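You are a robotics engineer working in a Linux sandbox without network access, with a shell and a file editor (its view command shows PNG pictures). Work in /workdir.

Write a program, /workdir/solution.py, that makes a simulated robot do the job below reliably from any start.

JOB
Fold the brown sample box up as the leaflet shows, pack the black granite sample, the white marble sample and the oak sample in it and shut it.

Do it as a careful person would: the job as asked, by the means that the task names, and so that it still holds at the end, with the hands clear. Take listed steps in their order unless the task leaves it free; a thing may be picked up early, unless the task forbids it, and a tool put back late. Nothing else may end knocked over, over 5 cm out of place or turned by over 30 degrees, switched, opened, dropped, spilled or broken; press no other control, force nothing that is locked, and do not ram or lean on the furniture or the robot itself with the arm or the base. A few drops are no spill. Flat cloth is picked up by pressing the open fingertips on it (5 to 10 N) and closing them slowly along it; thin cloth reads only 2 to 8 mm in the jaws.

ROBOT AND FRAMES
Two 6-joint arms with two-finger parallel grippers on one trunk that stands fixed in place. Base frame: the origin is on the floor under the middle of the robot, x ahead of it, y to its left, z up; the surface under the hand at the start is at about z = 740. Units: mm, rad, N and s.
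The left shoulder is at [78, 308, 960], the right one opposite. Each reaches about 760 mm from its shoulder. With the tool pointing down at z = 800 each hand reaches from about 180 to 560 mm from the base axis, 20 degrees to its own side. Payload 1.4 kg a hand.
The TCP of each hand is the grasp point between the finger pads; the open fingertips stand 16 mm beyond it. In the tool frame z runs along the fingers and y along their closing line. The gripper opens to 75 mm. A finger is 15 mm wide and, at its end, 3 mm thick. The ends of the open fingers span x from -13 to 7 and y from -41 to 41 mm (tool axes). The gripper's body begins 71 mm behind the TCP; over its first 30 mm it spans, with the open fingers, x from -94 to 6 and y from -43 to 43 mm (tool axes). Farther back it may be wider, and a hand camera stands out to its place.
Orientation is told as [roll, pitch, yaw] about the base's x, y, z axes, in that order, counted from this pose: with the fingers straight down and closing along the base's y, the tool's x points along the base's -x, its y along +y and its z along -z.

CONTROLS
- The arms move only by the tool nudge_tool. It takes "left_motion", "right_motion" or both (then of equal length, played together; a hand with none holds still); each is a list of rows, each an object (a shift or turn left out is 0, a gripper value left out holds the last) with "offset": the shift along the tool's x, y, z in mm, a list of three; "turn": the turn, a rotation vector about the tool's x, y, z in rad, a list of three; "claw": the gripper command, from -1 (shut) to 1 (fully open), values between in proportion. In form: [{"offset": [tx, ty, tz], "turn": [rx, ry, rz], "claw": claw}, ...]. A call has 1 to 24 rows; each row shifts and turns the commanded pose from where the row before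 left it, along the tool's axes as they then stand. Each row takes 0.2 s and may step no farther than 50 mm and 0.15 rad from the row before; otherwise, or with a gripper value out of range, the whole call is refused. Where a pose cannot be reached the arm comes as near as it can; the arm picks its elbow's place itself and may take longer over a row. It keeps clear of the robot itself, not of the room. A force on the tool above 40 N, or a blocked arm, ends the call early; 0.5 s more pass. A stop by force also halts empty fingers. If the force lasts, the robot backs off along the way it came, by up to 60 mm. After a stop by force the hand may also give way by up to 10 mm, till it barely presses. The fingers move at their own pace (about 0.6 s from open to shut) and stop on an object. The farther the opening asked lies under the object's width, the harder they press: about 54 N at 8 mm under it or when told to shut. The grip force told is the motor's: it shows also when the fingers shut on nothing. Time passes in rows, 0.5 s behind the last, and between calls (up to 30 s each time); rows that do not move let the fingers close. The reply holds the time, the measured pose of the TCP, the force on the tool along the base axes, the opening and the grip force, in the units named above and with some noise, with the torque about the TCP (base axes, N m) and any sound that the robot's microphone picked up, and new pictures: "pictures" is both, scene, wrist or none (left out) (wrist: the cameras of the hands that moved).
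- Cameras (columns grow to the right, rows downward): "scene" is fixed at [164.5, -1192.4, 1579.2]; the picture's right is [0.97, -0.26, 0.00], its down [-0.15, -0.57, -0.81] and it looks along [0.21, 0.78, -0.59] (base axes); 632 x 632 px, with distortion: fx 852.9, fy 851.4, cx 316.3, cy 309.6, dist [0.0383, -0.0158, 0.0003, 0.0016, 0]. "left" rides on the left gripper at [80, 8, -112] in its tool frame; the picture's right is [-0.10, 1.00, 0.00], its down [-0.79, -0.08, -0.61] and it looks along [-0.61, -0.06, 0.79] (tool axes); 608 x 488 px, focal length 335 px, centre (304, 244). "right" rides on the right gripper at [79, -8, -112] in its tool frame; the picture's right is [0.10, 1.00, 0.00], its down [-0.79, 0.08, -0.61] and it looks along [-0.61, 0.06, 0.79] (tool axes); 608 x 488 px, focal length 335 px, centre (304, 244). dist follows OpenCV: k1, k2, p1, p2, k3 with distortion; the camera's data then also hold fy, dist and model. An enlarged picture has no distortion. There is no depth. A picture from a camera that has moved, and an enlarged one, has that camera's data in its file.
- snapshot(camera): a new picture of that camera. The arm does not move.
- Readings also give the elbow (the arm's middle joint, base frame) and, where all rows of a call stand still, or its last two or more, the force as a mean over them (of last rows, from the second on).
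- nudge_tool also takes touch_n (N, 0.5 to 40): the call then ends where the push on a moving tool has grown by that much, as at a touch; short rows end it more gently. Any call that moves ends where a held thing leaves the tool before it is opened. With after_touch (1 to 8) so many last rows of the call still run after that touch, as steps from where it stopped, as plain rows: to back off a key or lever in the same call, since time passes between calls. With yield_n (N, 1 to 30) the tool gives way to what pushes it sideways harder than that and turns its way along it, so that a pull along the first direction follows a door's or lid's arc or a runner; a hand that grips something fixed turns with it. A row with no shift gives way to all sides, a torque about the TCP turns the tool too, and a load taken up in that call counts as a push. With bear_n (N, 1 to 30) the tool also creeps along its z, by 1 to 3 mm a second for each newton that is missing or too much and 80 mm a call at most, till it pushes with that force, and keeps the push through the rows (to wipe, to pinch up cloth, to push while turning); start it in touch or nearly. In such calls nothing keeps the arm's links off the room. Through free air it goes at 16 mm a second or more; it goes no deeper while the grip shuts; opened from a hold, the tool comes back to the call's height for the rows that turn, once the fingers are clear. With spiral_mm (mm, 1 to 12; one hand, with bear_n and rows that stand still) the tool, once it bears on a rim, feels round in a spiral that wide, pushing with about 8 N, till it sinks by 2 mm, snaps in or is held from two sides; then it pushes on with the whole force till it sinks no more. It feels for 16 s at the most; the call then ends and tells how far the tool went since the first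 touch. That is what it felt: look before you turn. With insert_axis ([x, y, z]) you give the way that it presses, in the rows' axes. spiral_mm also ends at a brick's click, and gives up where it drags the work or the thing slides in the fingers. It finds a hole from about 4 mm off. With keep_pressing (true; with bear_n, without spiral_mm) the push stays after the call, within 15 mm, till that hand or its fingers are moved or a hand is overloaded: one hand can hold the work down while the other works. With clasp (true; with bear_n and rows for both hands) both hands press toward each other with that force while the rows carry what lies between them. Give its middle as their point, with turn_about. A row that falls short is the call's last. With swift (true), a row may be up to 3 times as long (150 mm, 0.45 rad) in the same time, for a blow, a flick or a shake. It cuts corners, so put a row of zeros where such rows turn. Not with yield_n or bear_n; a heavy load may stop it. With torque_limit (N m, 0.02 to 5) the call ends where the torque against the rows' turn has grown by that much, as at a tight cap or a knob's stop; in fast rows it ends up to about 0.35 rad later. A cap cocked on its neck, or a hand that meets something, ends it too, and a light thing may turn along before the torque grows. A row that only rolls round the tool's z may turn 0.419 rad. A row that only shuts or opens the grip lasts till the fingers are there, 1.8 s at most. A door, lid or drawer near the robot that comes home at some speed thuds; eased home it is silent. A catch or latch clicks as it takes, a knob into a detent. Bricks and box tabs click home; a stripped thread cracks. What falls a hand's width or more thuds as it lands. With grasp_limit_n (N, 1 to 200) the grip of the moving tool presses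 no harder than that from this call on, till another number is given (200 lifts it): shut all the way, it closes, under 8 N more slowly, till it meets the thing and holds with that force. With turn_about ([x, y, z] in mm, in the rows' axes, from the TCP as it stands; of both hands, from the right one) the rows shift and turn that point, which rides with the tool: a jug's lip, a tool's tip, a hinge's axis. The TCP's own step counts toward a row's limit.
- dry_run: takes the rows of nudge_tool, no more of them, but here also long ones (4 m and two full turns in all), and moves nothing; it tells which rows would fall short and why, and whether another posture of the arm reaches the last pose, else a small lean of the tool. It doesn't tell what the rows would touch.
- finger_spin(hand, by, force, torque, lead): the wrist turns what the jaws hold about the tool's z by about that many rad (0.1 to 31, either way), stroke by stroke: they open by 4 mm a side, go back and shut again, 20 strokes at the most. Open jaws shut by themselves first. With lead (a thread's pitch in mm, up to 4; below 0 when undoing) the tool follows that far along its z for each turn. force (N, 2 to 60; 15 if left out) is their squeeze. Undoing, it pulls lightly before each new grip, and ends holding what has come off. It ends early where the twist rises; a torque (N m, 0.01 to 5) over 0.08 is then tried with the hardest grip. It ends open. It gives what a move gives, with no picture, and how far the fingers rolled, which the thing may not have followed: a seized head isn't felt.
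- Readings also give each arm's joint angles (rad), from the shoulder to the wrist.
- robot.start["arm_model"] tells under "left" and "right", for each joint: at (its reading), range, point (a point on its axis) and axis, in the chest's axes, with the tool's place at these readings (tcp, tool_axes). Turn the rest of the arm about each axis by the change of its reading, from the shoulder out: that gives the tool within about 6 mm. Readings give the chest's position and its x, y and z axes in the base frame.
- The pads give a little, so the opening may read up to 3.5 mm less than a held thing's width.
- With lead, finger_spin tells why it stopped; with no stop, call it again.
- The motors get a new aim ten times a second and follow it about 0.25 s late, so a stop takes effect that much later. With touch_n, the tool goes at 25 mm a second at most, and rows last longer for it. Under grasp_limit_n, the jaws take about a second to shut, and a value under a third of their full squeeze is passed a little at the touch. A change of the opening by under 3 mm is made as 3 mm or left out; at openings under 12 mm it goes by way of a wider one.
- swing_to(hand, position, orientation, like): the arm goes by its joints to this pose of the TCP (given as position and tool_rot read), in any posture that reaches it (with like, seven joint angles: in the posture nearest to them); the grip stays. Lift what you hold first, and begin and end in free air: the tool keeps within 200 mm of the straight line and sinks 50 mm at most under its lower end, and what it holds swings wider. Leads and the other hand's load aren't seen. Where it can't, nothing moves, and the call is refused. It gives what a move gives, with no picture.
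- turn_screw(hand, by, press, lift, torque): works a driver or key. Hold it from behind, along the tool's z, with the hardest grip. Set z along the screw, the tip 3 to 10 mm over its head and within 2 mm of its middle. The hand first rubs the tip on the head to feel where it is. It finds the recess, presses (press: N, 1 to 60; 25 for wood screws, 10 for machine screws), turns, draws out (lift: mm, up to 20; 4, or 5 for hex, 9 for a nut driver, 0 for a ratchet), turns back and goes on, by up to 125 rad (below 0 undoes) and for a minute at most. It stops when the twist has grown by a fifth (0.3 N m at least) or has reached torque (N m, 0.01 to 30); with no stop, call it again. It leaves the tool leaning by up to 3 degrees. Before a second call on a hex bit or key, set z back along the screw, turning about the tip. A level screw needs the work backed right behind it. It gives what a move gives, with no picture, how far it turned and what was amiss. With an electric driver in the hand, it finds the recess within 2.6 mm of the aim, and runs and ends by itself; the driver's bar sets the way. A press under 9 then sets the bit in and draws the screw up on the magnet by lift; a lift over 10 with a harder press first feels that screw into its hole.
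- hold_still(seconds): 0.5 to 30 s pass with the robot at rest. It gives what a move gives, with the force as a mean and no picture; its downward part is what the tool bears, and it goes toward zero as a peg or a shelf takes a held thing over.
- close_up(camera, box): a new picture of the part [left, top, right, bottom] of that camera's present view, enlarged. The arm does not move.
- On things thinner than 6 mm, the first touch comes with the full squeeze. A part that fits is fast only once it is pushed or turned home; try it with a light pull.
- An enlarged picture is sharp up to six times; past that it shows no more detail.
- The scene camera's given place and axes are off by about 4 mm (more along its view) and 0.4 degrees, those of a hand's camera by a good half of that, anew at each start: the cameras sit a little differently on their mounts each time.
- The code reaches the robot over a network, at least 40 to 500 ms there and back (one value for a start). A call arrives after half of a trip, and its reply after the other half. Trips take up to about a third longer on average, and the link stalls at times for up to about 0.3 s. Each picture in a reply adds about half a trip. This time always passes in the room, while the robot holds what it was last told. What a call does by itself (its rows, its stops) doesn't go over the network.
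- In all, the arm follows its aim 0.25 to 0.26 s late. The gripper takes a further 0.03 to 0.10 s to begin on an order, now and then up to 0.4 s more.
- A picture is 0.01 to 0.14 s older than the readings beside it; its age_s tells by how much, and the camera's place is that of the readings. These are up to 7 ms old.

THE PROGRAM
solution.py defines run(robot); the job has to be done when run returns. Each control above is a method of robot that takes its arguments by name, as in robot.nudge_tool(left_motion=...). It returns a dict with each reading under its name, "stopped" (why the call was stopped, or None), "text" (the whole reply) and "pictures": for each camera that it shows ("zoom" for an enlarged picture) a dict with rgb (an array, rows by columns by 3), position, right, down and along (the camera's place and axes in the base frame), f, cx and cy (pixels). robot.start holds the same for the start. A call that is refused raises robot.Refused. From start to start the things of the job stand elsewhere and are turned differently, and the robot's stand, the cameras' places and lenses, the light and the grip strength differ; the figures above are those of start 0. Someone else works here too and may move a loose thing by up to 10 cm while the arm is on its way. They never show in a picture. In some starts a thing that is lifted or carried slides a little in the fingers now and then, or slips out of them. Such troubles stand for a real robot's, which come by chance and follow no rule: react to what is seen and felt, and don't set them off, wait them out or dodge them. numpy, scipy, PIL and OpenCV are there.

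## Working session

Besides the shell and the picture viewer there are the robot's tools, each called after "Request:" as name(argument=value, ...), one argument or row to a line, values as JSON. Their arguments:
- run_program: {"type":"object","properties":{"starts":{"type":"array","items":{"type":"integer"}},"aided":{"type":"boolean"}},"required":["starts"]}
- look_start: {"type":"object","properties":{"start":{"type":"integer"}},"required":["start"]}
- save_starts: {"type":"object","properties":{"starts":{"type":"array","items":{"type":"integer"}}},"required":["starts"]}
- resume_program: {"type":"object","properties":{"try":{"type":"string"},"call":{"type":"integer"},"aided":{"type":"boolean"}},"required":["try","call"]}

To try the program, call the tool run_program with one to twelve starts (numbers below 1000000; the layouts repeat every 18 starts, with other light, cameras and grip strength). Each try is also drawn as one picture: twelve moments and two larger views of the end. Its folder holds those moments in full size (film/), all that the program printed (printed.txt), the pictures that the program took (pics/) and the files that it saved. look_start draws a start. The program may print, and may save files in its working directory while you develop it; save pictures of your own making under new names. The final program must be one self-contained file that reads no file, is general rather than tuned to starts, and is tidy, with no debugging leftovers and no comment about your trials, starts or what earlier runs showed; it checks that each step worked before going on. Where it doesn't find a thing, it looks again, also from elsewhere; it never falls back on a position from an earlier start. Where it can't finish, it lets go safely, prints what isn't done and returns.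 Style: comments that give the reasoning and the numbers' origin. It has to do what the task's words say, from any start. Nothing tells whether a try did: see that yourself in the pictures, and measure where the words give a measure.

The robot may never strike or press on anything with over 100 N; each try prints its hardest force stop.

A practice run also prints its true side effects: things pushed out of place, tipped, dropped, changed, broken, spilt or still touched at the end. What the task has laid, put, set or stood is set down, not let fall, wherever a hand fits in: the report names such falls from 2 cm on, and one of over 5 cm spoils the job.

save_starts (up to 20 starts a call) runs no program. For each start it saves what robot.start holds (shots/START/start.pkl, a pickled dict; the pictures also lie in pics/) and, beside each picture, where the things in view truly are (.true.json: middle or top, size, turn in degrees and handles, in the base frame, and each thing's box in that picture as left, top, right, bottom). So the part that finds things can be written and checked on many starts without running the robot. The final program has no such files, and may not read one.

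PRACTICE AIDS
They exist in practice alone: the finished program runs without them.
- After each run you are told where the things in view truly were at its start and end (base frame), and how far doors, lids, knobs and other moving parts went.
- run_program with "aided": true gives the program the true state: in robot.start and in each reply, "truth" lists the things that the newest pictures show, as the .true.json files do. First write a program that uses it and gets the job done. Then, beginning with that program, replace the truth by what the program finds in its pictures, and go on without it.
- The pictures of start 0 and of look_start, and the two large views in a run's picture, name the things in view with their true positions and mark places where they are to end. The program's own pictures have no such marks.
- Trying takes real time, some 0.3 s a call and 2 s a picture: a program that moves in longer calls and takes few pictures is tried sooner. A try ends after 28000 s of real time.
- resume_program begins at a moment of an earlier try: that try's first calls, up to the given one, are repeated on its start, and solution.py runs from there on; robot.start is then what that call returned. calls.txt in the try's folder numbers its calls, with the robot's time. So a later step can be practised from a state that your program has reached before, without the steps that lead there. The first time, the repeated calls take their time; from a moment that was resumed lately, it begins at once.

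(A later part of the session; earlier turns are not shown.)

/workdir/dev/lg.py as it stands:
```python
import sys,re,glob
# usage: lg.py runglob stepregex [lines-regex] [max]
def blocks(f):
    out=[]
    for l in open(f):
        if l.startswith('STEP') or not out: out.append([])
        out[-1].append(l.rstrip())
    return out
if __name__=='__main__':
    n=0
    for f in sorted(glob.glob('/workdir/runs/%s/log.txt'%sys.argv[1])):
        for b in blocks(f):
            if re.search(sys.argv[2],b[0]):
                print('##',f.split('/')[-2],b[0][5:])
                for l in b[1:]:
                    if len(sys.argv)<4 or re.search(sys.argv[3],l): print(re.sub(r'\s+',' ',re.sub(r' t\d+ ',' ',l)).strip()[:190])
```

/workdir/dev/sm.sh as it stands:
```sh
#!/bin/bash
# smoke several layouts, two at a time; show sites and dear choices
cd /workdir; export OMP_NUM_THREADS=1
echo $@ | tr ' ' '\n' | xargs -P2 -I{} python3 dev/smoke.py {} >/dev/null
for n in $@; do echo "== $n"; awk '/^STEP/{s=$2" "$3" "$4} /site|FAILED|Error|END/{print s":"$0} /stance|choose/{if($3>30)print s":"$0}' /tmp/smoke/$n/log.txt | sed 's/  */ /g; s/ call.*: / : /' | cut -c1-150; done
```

```bash
cd /workdir && dev/sm.sh 7 6 0 14 | grep -v stance; python3 dev/lg.py '073_start44' 'near side call 172' | cut -c1-170; python3 dev/lg.py '073_start49' '^STEP lid' | cut -c1-150 | head -32
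```

```text
== 7
near side : site [ 280.7 -180.9 -43.4] [ 350.7 -220.9 -15.9] [335, 0] [26, 0, 0]
far back ear: site [ 348.9 -223.9 -15.4] [ 348.9 -213.9 -17.9] [30, 19] [0, 114, 0]
far back ear: site [ 348.6 -215. -17.9] [ 348.6 -215. -17.9] [21, 21] [0, 115, 0]
near back ear: site [ 349. -213.8 -18.1] [ 359. -223.8 -13.1] [19, 29] [0, 0, 114]
near back ear: site [ 359.2 -223.2 -13. ] [ 359.2 -223.2 -13. ] [28, 28] [0, 113, 0]
far front ear: site [ 358.2 -222.9 -13. ] [ 328.2 -202.9 -18. ] [28, 30] [0, 0, 95]
far front ear: site [ 327.5 -203.5 -18. ] [ 327.5 -203.5 -18. ] [31, 31] [0, 96, 9]
near front ear: site [ 328.1 -203.1 -17.8] [ 348.1 -213.1 -17.8] [30, 19] [0, 0, 112]
near front ear: site [ 348. -212.9 -17.6] [ 348. -212.9 -17.6] [19, 19] [0, 112, 0]
front wall : site [ 345.4 -211.6 -17.4] [ 295.4 -201.6 12.6] [109, 10] [0, 0, 0]
back wall : site [ 294.8 -197.6 11.8] [ 294.8 -107.6 -0.7] [533, 40] [11, 11, 11]
back wall : site [ 294.3 -106.8 -0.8] [ 294.3 -106.8 -0.8] [40, 40] [10, 10, 10]
lid call 567:END real 54 sim 1093 cpu 54
== 6
far back ear: site [ 437.9 -184.1 -32.6] [ 387.9 -204.1 -12.6] [101, 9] [0, 98, 0]
near front ear: site [ 391.7 -204.4 -12.9] [ 391.7 -204.4 -12.9] [10, 10] [0, 0, 0]
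front wall : site [ 389.5 -202.8 -12.8] [ 319.5 -202.8 9.7] [98, 11] [0, 0, 0]
front wall : site [ 320.1 -202.9 9.6] [ 320.1 -202.9 9.6] [12, 12] [0, 0, 0]
back wall : site [ 318.2 -199.5 8.7] [328.2 -89.5 1.2] [510, 11] [10, 10, 10]
back wall : site [327.9 -87.7 1.3] [327.9 -87.7 1.3] [11, 11] [10, 10, 10]
lid call 543:END real 41 sim 1060 cpu 41
== 0
far back ear: site [ 430.5 -252.9 -30.6] [ 360.5 -172.9 -15.6] [133, 7] [0, 90, 0]
front wall : site [ 363.9 -173.6 -15.2] [ 313.9 -173.6 14.8] [90, 7] [0, 0, 0]
back wall : site [ 313.8 -170.1 14.4] [323.8 -80.1 4.4] [520, 10] [10, 10, 10]
lid call 528:END real 36 sim 1032 cpu 37
== 14
far side : choose right 96 [-15. 25. 1. -44.]
far side : site [503.6 -66.1 -12. ] [373.6 -86.1 -12. ] [500, 0] [0, 0, 0]
top : site [371.9 -88.8 -12.3] [341.9 -78.8 7.7] [11, 0] [0, 0, 0]
back wall : site [337.4 -82.2 8.1] [327.4 -32.2 8.1] [14, 0] [0, 0, 0]
oak sample : choose left 40 (1, 30, -1, 0)
lid call 515:END real 36 sim 1022 cpu 36
## 073_start44 near side call 172 t299 setbacks 1
choose right 6 [-15. 0. 1. -44.]
174 r(-110,15,71.5) e(0,0,-2) w69.7 g0 F-1
glance r [-0.8 -0.2 0.2] 0.99
176 r(-109,14,7.2) e(1,-1,-1) w69.7 g0 F3
177 r(-110,15,1.4) e(0,1,4) w69.7 g0 F6
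178 r(-109,17,1.4) e(1,1,1) w60.9 g6 F23
179 r(-110,16,8.5) e(-12,-0,-13) w56.8 g3 F3 ns17 ! stopped in row 5 (right hand): the force on the tool passed its limit at 40 N (the readings are from after the
FAILED Failed('the move was cut short') ['do_step', 'stroke', 'play']
180 r(-112,16,8.7) e(-3,-1,1) w74.5 g0 F1 ns8 box(2,-2,-0)^0
181 r(-110,15,116.6) e(-0,-1,-3) w74.8 g0 F-3 box(3,-2,-0)^0
184 swing box(3,-2,-0)^0
186 r(-5,-30,121.9) e(-1,-4,-2) w74.8 g0 F0 box(3,-2,-0)^0
189 r(-33,10,89.4) e(1,-1,-1) w74.8 g0 F-1 box(3,-2,-0)^0
192 r(-44,27,174.3) e(-1,-2,-0) w74.8 g0 F-4 box(3,-2,-0)^0
195 r(-66,45,96.1) e(-1,-1,-2) w74.8 g0 F3 box(3,-2,-0)^0
look 196 lrrrrr [0.8, 0.99, 0.99, 0.99, 0.99, 0.99] [ 353.8 -184.4 -16.6] ns7 | err [-1.3 0.7 -0.3] fs-3 cpu6.4
## 073_start49 lid call 530 t881
choose right 0 (0, -1)
choose left 0 (0, 1)
532 l(-0,159,73.2) e(-0,-0,1) w75.0 g0 F-2
534 r(1,-278,111.6) e(1,1,-0) w0.0 g34 F1
glance l [ 1.7 0.7 -0.2] 0.98
536 r(-2,7,84.2) e(-2,-1,1) w0.0 g33 F4 back90 lid68
537 l(0,147,58.0) e(0,3,1) w75.0 g0 F2
538 l(3,123,48.5) e(3,-1,-1) w74.8 g0 F1 r(-2,6,85.2) e(-2,0,-1) w0.0 g33 F-3 lid69 flap67
539 l(2,107,42.9) e(3,2,-3) w74.8 g0 F1 r(-2,5,87.4) e(-2,-0,-2) w0.0 g34 F-2 back87 lid71 flap90
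540 l(3,104,29.3) e(3,0,0) w74.8 g0 F4 r(-1,8,80.6) e(-1,-0,1) w0.0 g33 F4 back85 lid76 flap94
541 r(-1,9,78.8) e(-1,-1,5) w0.0 g32 F10 flap95
542 r(-0,10,71.6) e(-0,-1,-0) w0.0 g33 F8 lid81 flap99
543 r(-0,10,60.0) e(0,-1,-10) w0.0 g33 F7 back87 lid87
544 l(1,148,68.1) e(-1,2,-2) w75.0 g0 F-1 r(-0,17,51.8) e(-0,3,1) w0.0 g33 F5 lid91 flap88 box(-0,3,0)^0
545 r(-0,17,50.9) e(-0,3,1) w0.0 g33 F6 box(-0,3,0)^0
546 r(-0,18,49.5) e(-0,4,-1) w0.0 g33 F5 lid93 flap87 box(-0,3,0)^0
547 hold_ r(-0,18,47.9) e(-0,4,-2) w0.0 g33 F4 lid94 ns89 box(-0,3,0)^0
548 r(3,-90,175.5) e(3,-5,-4) w0.0 g33 F-3 fbe89 nbe89 box(-0,3,0)^0
549 r(-0,-163,157.9) e(-0,-3,-2) w0.0 g33 F-0 box(-0,3,0)^0
552 l(-1,63,199.9) e(3,2,-2) w75.0 g0 F-3 box(-0,3,0)^0
look 553 ll [0.97, 0.96] [323. -25.6 10. ] back82 lid93 flap89 | err [-1.3 4.1 0.1] top5 inner-5 back-5 flap3 fbe-6 nbe-3 cpu2.0
## 073_start49 lid call 553 t928
choose right 0 (0, -1)
choose left 0 (0, 1)
555 l(-3,158,72.4) e(-2,-1,1) w75.0 g0 F3 box(1,-4,-0)^0
557 r(-0,-40,93.1) e(-0,2,1) w0.0 g33 F2 box(1,-4,-0)^0
glance l [ 1.1 -2.4 -0.1] 0.98
559 r(1,5,83.8) e(1,-2,1) w0.0 g33 F3
560 l(-1,145,56.7) e(-0,1,-0) w75.0 g0 F2
561 l(9,113,52.1) e(9,-10,3) w75.0 g0 F1 r(-0,5,84.3) e(-0,-1,-2) w0.0 g34 F-3
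562 l(5,97,48.2) e(5,-9,3) w75.0 g0 F1 r(-1,5,85.9) e(-1,1,-3) w0.0 g33 F-4
```

```bash
cd /workdir && ls && wc -l src/*.py && cat mk.sh && cat dev/e.py
```

```text
dev
mk.sh
pics
runs
shots
solution.py
src
src_v1
src_v10
src_v11
src_v2
src_v3
src_v4
src_v5
src_v6
src_v7
src_v8
src_v9
start0
    77 src/a_geo.py
   185 src/b_arm.py
   180 src/c_rig.py
    79 src/d_box.py
   240 src/e_vis.py
   153 src/f_survey.py
    86 src/g_room.py
   121 src/h_track.py
    93 src/k_stance.py
    87 src/l_site.py
   457 src/m_moves.py
    77 src/n_pack.py
   123 src/w_flow.py
   156 src/x_dev.py
  2114 total
#!/bin/bash
cd /workdir; cat src/[a-w]_*.py src/x_dev.py ${1:-dev/e.py} > solution.py; python3 -c "import ast;ast.parse(open('solution.py').read())"
def run(robot):
    global PATIENCE
    PATIENCE = 6
    Dev.stop = lambda what: Dev.t > 1900
    dev_run(robot)
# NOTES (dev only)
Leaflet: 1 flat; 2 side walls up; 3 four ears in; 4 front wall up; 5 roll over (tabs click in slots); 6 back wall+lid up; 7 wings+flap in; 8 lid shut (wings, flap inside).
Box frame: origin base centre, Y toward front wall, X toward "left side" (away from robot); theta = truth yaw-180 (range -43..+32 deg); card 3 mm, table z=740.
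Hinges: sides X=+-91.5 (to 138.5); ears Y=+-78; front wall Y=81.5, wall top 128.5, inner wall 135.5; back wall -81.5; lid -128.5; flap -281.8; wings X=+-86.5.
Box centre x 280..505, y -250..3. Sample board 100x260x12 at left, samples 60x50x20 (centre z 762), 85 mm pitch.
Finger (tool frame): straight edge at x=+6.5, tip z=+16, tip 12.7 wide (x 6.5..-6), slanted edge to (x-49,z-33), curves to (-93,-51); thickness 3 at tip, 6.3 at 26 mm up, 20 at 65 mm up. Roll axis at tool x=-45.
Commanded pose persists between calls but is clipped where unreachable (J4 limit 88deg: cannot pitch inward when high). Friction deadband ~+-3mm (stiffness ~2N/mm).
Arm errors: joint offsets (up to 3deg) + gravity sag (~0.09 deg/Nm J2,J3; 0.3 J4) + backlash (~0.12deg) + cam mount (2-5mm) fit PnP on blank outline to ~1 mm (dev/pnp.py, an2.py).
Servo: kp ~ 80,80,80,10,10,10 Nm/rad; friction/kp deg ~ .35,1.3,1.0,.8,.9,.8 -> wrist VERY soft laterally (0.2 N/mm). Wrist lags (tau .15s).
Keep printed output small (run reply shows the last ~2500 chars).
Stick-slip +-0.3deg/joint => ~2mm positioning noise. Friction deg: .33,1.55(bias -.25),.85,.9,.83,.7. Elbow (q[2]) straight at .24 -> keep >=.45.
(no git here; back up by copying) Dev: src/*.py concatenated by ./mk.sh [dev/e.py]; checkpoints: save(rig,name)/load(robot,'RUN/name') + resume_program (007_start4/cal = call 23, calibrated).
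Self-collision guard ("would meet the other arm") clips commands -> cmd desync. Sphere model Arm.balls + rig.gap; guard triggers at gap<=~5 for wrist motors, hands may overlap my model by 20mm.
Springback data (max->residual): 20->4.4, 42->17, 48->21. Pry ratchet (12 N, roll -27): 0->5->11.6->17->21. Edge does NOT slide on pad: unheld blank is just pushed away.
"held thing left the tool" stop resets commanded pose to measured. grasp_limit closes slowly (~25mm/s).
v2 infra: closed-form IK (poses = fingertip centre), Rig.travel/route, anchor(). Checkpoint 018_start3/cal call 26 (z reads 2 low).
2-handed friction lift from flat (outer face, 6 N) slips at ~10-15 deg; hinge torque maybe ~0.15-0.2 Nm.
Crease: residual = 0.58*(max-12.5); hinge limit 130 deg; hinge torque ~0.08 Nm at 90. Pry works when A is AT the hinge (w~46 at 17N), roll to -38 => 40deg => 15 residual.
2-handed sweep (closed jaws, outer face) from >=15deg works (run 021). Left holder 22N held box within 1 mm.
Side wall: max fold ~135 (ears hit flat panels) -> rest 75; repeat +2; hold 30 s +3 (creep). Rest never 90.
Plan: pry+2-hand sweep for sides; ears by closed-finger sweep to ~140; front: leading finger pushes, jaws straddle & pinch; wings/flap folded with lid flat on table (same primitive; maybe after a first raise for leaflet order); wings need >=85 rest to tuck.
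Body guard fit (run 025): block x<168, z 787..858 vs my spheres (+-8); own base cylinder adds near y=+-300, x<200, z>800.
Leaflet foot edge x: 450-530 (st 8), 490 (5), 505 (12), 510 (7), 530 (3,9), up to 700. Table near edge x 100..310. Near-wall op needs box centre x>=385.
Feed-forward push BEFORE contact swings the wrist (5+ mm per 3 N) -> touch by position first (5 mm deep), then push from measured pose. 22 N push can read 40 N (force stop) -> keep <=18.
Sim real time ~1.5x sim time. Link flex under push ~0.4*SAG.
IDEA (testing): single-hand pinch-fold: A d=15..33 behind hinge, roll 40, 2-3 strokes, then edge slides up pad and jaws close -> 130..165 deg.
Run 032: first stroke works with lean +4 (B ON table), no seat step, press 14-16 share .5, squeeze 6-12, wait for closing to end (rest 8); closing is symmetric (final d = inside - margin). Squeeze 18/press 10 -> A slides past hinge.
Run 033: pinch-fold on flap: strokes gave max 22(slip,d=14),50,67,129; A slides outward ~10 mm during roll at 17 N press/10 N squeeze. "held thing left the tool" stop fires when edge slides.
Run 034: SINGLE-HAND stroke() WORKS: flap 2 strokes -> 141 (rest 78); side 3 strokes -> 135 (rest 72). Edge slides on pad when rel angle >~34 (mu~0.6). First stroke needs tilt<=10..15 (far edge x<=500). ckpt 034_start16/farside call 101.
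Run 035: flap reaches >=160 (d=36 too big: B slips past edge -> use d<=30). Ear sweep works (138-153 -> rest 75-84) but lowers side rest by ~8 and can jam if side is pushed past 90 (push far out/low). A stop seems to reset BOTH hands' commands.
```

```bash
cd /workdir && cat src/w_flow.py src/x_dev.py
```

```text
# ---------------------------------------------------------------- the job
def look_round(rig, aside):
    """Find the blank from on high and calibrate the arms on it. Gives the high views and all views, if they agree."""
    high = {}
    for h in HANDS[::-1]:
        arm = rig.arms[h]
        arm.cal, arm.cast = 0 * arm.cal, 0 * arm.cast
        high[h] = high_views(rig, h, aside)
        if not high[h]:
            return None
        arm.cast = colour_cast(high[h])
        for view in high[h]:
            view.place()
    overview = high["left"] + high["right"]
    box = find_blank(overview)
    if box is None:
        return None
    views = overview + [view for h in HANDS for view in close_views(rig, h, box, high[h])]
    for rough in (True, False):
        box, fitting = calibrate(rig, views, box, rough)
    rig.box = box
    return (overview, views) if all(sum(view.arm.name == h for view in fitting) >= 7 for h in HANDS) else None


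def survey(rig):
    found = next(filter(None, (look_round(rig, aside) for aside in (0, -15, 15, -35))), None)
    if not found:
        raise Failed("the flat box isn't to be seen")
    overview, views = found
    rig.blocks = find_leaflet(views)
    map_table(rig, views, rig.box)
    rig.lost_at = rig.box.o
    for kind in SAMPLES:
        places = around(rig.lost_at, 280) if rig.samples else GRID[(rig.clear < 20) & (rig.firm > -50)][::2, :2]
        pose = find_sample(overview, kind, places) if len(places) else None
        if pose is not None:
            rig.samples[kind], rig.lost_at = pose, A([*pose[:2], TABLE])


def open_steps(rig):
    """What is still to do, in the leaflet's order: (what, where it can be done, the move and its arguments)."""
    steps = [(side, stroke_job(side), stroke, side, 160, 12, 79) for side in SIDES]
    steps += [(ear, EARS_JOB, fold_ear, ear) for ear in EARS]
    steps += [("upright near side", upright_job("near side"), set_upright, "near side")]
    steps += [("top", stroke_job("top"), stroke, "top", 90, 1, 12.5)]
    steps += [("upright far side", upright_job("far side"), set_upright, "far side")]
    steps = [] if rig.clicked else steps + [("front wall", ROLL_JOB, roll_front)]
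    steps += [(wing, stroke_job(wing), stroke, wing, 158, 8, 85) for wing in WINGS]
    steps += [("flap", stroke_job("flap"), stroke, "flap", 90, 1, 22)]
    steps += [("back wall", lambda *at: LID_JOB(*at) + pack_job()(*at), raise_lid)]
    steps += [(kind + " sample", pack_job(), pack, kind) for kind in SAMPLES]
    steps += [("lid", LID_JOB, shut_lid)]
    done = rig.done | {"upright " + side for side in SIDES if rig.box.angles[side] > 78.5}
    return [step for step in steps if step[0] not in done]


def do_step(rig, steps, moves):
    """The first of the steps, or the move of the box that it needs first. Tells whether it was such a move."""
    what, where, move, *arguments = steps[0]
    box, stuck = rig.box, rig.setbacks % 4 == 3 and not moves
    doing, goal = move(rig, box, *arguments), box.pose
    cost = next(doing)
    if (where(rig, box.pose[None])[0] > 10 or cost > 45 or stuck) and moves < 2 and "back wall" not in rig.done:
        goal = site(rig, box, where, lambda b: next(move(rig, b, *arguments)), list(dict.fromkeys(step[1] for step in steps))[1:4],
                    max(box.angles.values()) > 65, stuck)
    shifting = (goal != box.pose).any()
    if shifting:
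        doing = carry(rig, box, goal)
        cost = next(doing)
    if cost > AWKWARD * (1 + rig.setbacks / 2):
        raise Failed("it is out of reach")
    next(doing, None)
    return shifting


def let_go(rig):
    for h, arm in rig.arms.items():
        if arm.tip()[2] < TABLE + 70:
            rig.play({h: [(arm.ik(*arm.true())[0], claw_of(min(75, arm.width + 20)), None)]}, grasp_limit_n=200)
            withdraw(rig, h, 120)


PATIENCE = 12


def work(rig):
    upset, moves, setbacks, furthest = False, 0, collections.Counter(), collections.Counter()
    while steps := open_steps(rig):
        what = steps[0][0]
        rig.setbacks = setbacks[what]
        if rig.setbacks == PATIENCE:
            raise Failed("%d tries in a row failed" % PATIENCE)
        try:
            if upset:
                let_go(rig)
                look(rig, rig.box, rig.loose, HANDS)
                upset = False
                continue
            if do_step(rig, steps, moves):
                moves += 1
                continue
        except Moved:
            pass
        except Failed as trouble:
            print("%s: %s" % (what, trouble))
            upset = True
        gained = what in rig.done or rig.box.angles.get(what, 0) > furthest[what] + 6
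        if gained:
            furthest[what] = rig.box.angles.get(what, 0)
        setbacks[what], moves = 0 if gained else setbacks[what] + 1, 0


def finish(rig):
    for attempt in range(3):
        try:
            let_go(rig)
            for h in HANDS:
                park(rig, h, rig.box.blocks() if rig.box else [])
            return
        except Failed as trouble:
            print("drawing back: %s" % trouble)


# ---------------------------------------------------------------- dev helpers
import pickle, time, traceback, glob, os
np.set_printoptions(precision=1, suppress=True, linewidth=200)
TRUE_NAME = {n: n.replace("far", "left").replace("near", "right") for n in PANELS}
TRUE_NAME.update({"front": "front wall", "top": "wall top", "inner": "inner wall", "back": "back wall", "flap": "lid flap", "far wing": "left lid wing", "near wing": "right lid wing"})
ABBR = {n: "".join(w[0] for w in n.split()) if " " in n else n for n in PANELS}
class Dev: chunk = 0; calls = 0; truth = {}; t = 0; delta = np.zeros(3); assist = False; looks = 0; stop = None; shown = {}; fresh = set(); rig = None; watch = ()
def log(*a):
    with open("log.txt", "a") as f: print(*a, file=f)
def true_pose():
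    b = Dev.truth.get("brown sample box")
    return None if b is None else A([*b["centre"][:2], b["yaw"] % 360 - 180])
def true_angles(fresh=True): return {n: Dev.truth[t]["now"] for n, t in TRUE_NAME.items() if t in (Dev.fresh if fresh else Dev.truth)}
def brief(d, lim=1.5): return " ".join("%s%.0f" % (ABBR[k], v) for k, v in d.items() if abs(v) > lim)
def take_truth(r):
    if r.get("truth"):
        T = {t["name"].replace("brown sample box ", ""): t for t in r["truth"]}
        Dev.truth.update(T); Dev.fresh = set(T)
_call = Rig.call
def call(self, name, **kw):
    n = len(kw.get("left_motion") or kw.get("right_motion") or ())
    if name == "nudge_tool" and Dev.chunk and n > Dev.chunk:
        for i in range(0, n, Dev.chunk):
            r = call(self, name, **{k: v[i:i + Dev.chunk] if "motion" in k else v for k, v in kw.items()})
            if r["stopped"]: break
        return r
    Dev.calls += 1
    r = _call(self, name, **kw)
    take_truth(r); Dev.t = r.get("t", Dev.t)
    if name == "dry_run":
        if "short" in r["text"]: log("   ! dry", r["text"][:150])
    elif name not in ("snapshot", "close_up"):
        s = "     %d t%.0f %s" % (Dev.calls, Dev.t, "" if name == "nudge_tool" else name[:5])
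        for h, arm in self.arms.items():
            if self.box is not None and (h + "_motion" in kw or name == "hold_still" and arm.push is not None):
                p, R = arm.true(); b = self.box
                s += " %s(%.0f,%.0f,%.1f) e(%.0f,%.0f,%.0f) w%.1f g%.0f F%.0f" % (h[0], *(p - b.o) @ b.R, *self.error(h) @ b.R, arm.width, arm.grip, arm.force[2])
        now = true_angles()
        s += " " + brief({k: v for k, v in now.items() if abs(v - Dev.shown.get(k, 0)) > 1}, -1)
        Dev.shown.update({k: v for k, v in now.items() if abs(v - Dev.shown.get(k, 0)) > 1})
        if self.box is not None and "brown sample box" in Dev.fresh:
            d = true_pose() + Dev.delta - self.box.pose
            if np.abs(d).max() > 3 or Dev.truth["brown sample box"]["tilt"]: s += " box(%.0f,%.0f,%.0f)^%d" % (*(d @ self.box.R)[:2], d[2], Dev.truth["brown sample box"]["tilt"])
        extra = [l[:110] for l in r["text"].split("\n") if not l.startswith(("t:", "left_", "right_", "chest", "left joints", "right joints", "stops so far"))]
        log(s, *["SLIP" if "left the tool" in l else "! " + l for l in extra])
    return r
Rig.call = call
def dump(views):
    return [dict(h=v.arm.name, png=cv2.imencode('.png', v.rgb)[1], f=v.f, centre=v.centre, q=v.q, width=v.width, mate_q=v.mate_q, mate_width=v.mate_width) for v in views]
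VIEWS = []
_vinit = View.__init__
def vinit(self, rig, h): _vinit(self, rig, h); VIEWS.append(self); self.truth = true_angles(), true_pose() if "brown sample box" in Dev.fresh else None
View.__init__ = vinit
def keep(kind, rig, views, **kw):
    Dev.looks += 1
    ang = {k: v for view in views for k, v in view.truth[0].items()}
    pose = ([v.truth[1] + Dev.delta for v in views if v.truth[1] is not None] or [None])[-1]
    pickle.dump(dict(kind=kind, views=dump(views), cal={h: (a.cal, a.cast) for h, a in rig.arms.items()}, angles=ang, pose=pose, things=Dev.truth, **kw), open("v%04d_%s.pkl" % (Dev.calls, kind), "wb"))
    return ang, pose
def wrap(name):
    def deco(f):
        old = globals()[name]
        globals()[name] = lambda *a, **k: f(old, *a, **k)
    return deco
@wrap("look")
def _(old, rig, expected, loose, hands=(), *a, **k):
    n, t = len(VIEWS), time.process_time()
    box = old(rig, expected, loose, hands, *a, **k)
    views = VIEWS[n:]; del VIEWS[n:]
    ang, pose = keep("look", rig, views, expected=(expected.pose, expected.angles), loose=loose, got=(box.pose, box.angles))
    err = {k: box.angles[k] - v for k, v in ang.items()}
    log("  look", Dev.calls, "".join(v.arm.name[0] for v in views), [round(outline_share(v, box), 2).item() for v in views], box.pose, brief({k: box.angles[k] for k in loose}, -1),
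        "| err", None if pose is None else box.pose - pose, brief(err, 2.5), "cpu%.1f" % (time.process_time() - t))
    if Dev.assist:
        bad = pose is not None and np.abs((box.pose - pose) * [1, 1, 3]).max() > 8
        rig.box = Box(pose if bad else box.pose, box.angles | {k: v for k, v in ang.items() if abs(err[k]) > 3})
    return rig.box
@wrap("glance")
def _(old, rig, h, *a):
    n, before = len(VIEWS), rig.box
    try: return old(rig, h, *a)
    finally:
        view = VIEWS[n]; del VIEWS[n:]
        keep("glance", rig, [view], expected=(before.pose, before.angles))
        log("    glance", h[0], rig.box.pose - before.pose, round(outline_share(view, rig.box), 2))
@wrap("find_sample")
def _(old, views, kind, *a, **k):
    pose = old(views, kind, *a, **k)
    t = [t for n, t in Dev.truth.items() if n.startswith(kind)]
    if len(views) < 4: keep("sample", Dev.rig, views, sample=kind, args=a, kw=k)
    log("  sample", kind, pose, t and (t[0]["centre"], t[0]["yaw"] % 180))
    return pose
@wrap("calibrate")
def _(old, rig, views, box, rough):
    box, fitting = old(rig, views, box, rough)
    if true_pose() is not None: Dev.delta = box.pose - true_pose()
    log("  cal", len(views), "".join(v.arm.name[0] for v in fitting), box.pose, Dev.delta)
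    return box, fitting
@wrap("stance")
def _(old, *a, **k):
    r = old(*a, **k); log("    stance", r[1], round(r[0])); return r
@wrap("choose")
def _(old, *a, **k):
    r = old(*a, **k); log("    choose", r[1], round(r[0]), r[2]); return r
@wrap("site")
def _(old, rig, box, job, effort, later, *a):
    r = old(rig, box, job, effort, later, *a); log("  site", box.pose, r, [round(j(rig, p[None])[0]) for p in (box.pose, r) for j in [job]], [round(j(rig, r[None])[0]) for j in later]); return r
class Stop(BaseException): pass
@wrap("do_step")
def _(old, rig, steps, *a):
    VIEWS.clear()
    d = {k: v for k, v in rig.__dict__.items() if k not in ("robot", "arms", "box")}
    pickle.dump((d, (rig.box.pose, rig.box.angles), {h: a.__dict__ for h, a in rig.arms.items()}, (Dev.calls, Dev.delta, Dev.truth)), open("c%04d.pkl" % Dev.calls, "wb"))
    log("STEP", steps[0][0], "call", Dev.calls, "t%.0f" % Dev.t, "setbacks %d" % rig.setbacks * bool(rig.setbacks))
    if Dev.stop and Dev.stop(steps[0][0]): raise Stop
    try: return old(rig, steps, *a)
    except (Failed, Moved) as e: log("  FAILED", repr(e), [f.name for f in traceback.extract_tb(e.__traceback__) if f.name[0] not in "_<"]); raise
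def load(robot, path):
    d, box, arms, (Dev.calls, Dev.delta, Dev.truth) = pickle.load(open(path, "rb"))
    rig = Rig.__new__(Rig); rig.__dict__.update(d); rig.arms = {}
    for h, a in arms.items():
        rig.arms[h] = Arm.__new__(Arm); rig.arms[h].__dict__.update(a)
    rig.robot, rig.box, rig.loose = robot, Box(*box), {}
    rig.__dict__.setdefault("setbacks", 0)
    if not hasattr(rig, "done"):
        a = rig.box.angles
        rig.done = {n for n in (*SIDES, *EARS, *WINGS) if a[n] > 60} | {n for n in ("top", "flap") if a[n] > 9} | {k + " sample" for k in rig.packed}
        rig.done |= {"upright " + n for n in SIDES if a[n] > 79}
        rig.done |= {"back wall"} if a["back"] > 20 else set()
    return rig
def dev_run(robot, checkpoints=()):
    t = time.time(); take_truth(robot.start)
    try:
        if robot.start.get("t", 1) > 0:
            path = min(("/workdir/runs/%s/c%04d.pkl" % c for c in checkpoints), key=lambda p: mismatch(robot, p))
            Dev.rig = rig = load(robot, path)
        else:
            Dev.rig = rig = Rig(robot)
            try: survey(rig)
            finally: keep("survey", rig, VIEWS)
        work(rig)
        finish(rig)
        log("DONE"); print("DONE")
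    except Stop: print("stopped")
    except Exception as e:
        log(traceback.format_exc()); print("ERROR", repr(e))
    log("END real %.0f sim %.0f cpu %.0f" % (time.time() - t, Dev.t, time.process_time()))
def mismatch(robot, path):
    arms = pickle.load(open(path, "rb"))[2]
    for h, pic in robot.start.get("pictures", {}).items():
        if h in arms:
            a = Arm.__new__(Arm); a.__dict__.update(arms[h]); p, R = a.fk(a.q)
            return np.linalg.norm(p + R @ a.cam_p - pic["position"])
    return sum(np.abs(A(robot.start[h + "_joint angles"])[JOINTS] - arms[h]["q"]).sum() for h in HANDS)
```

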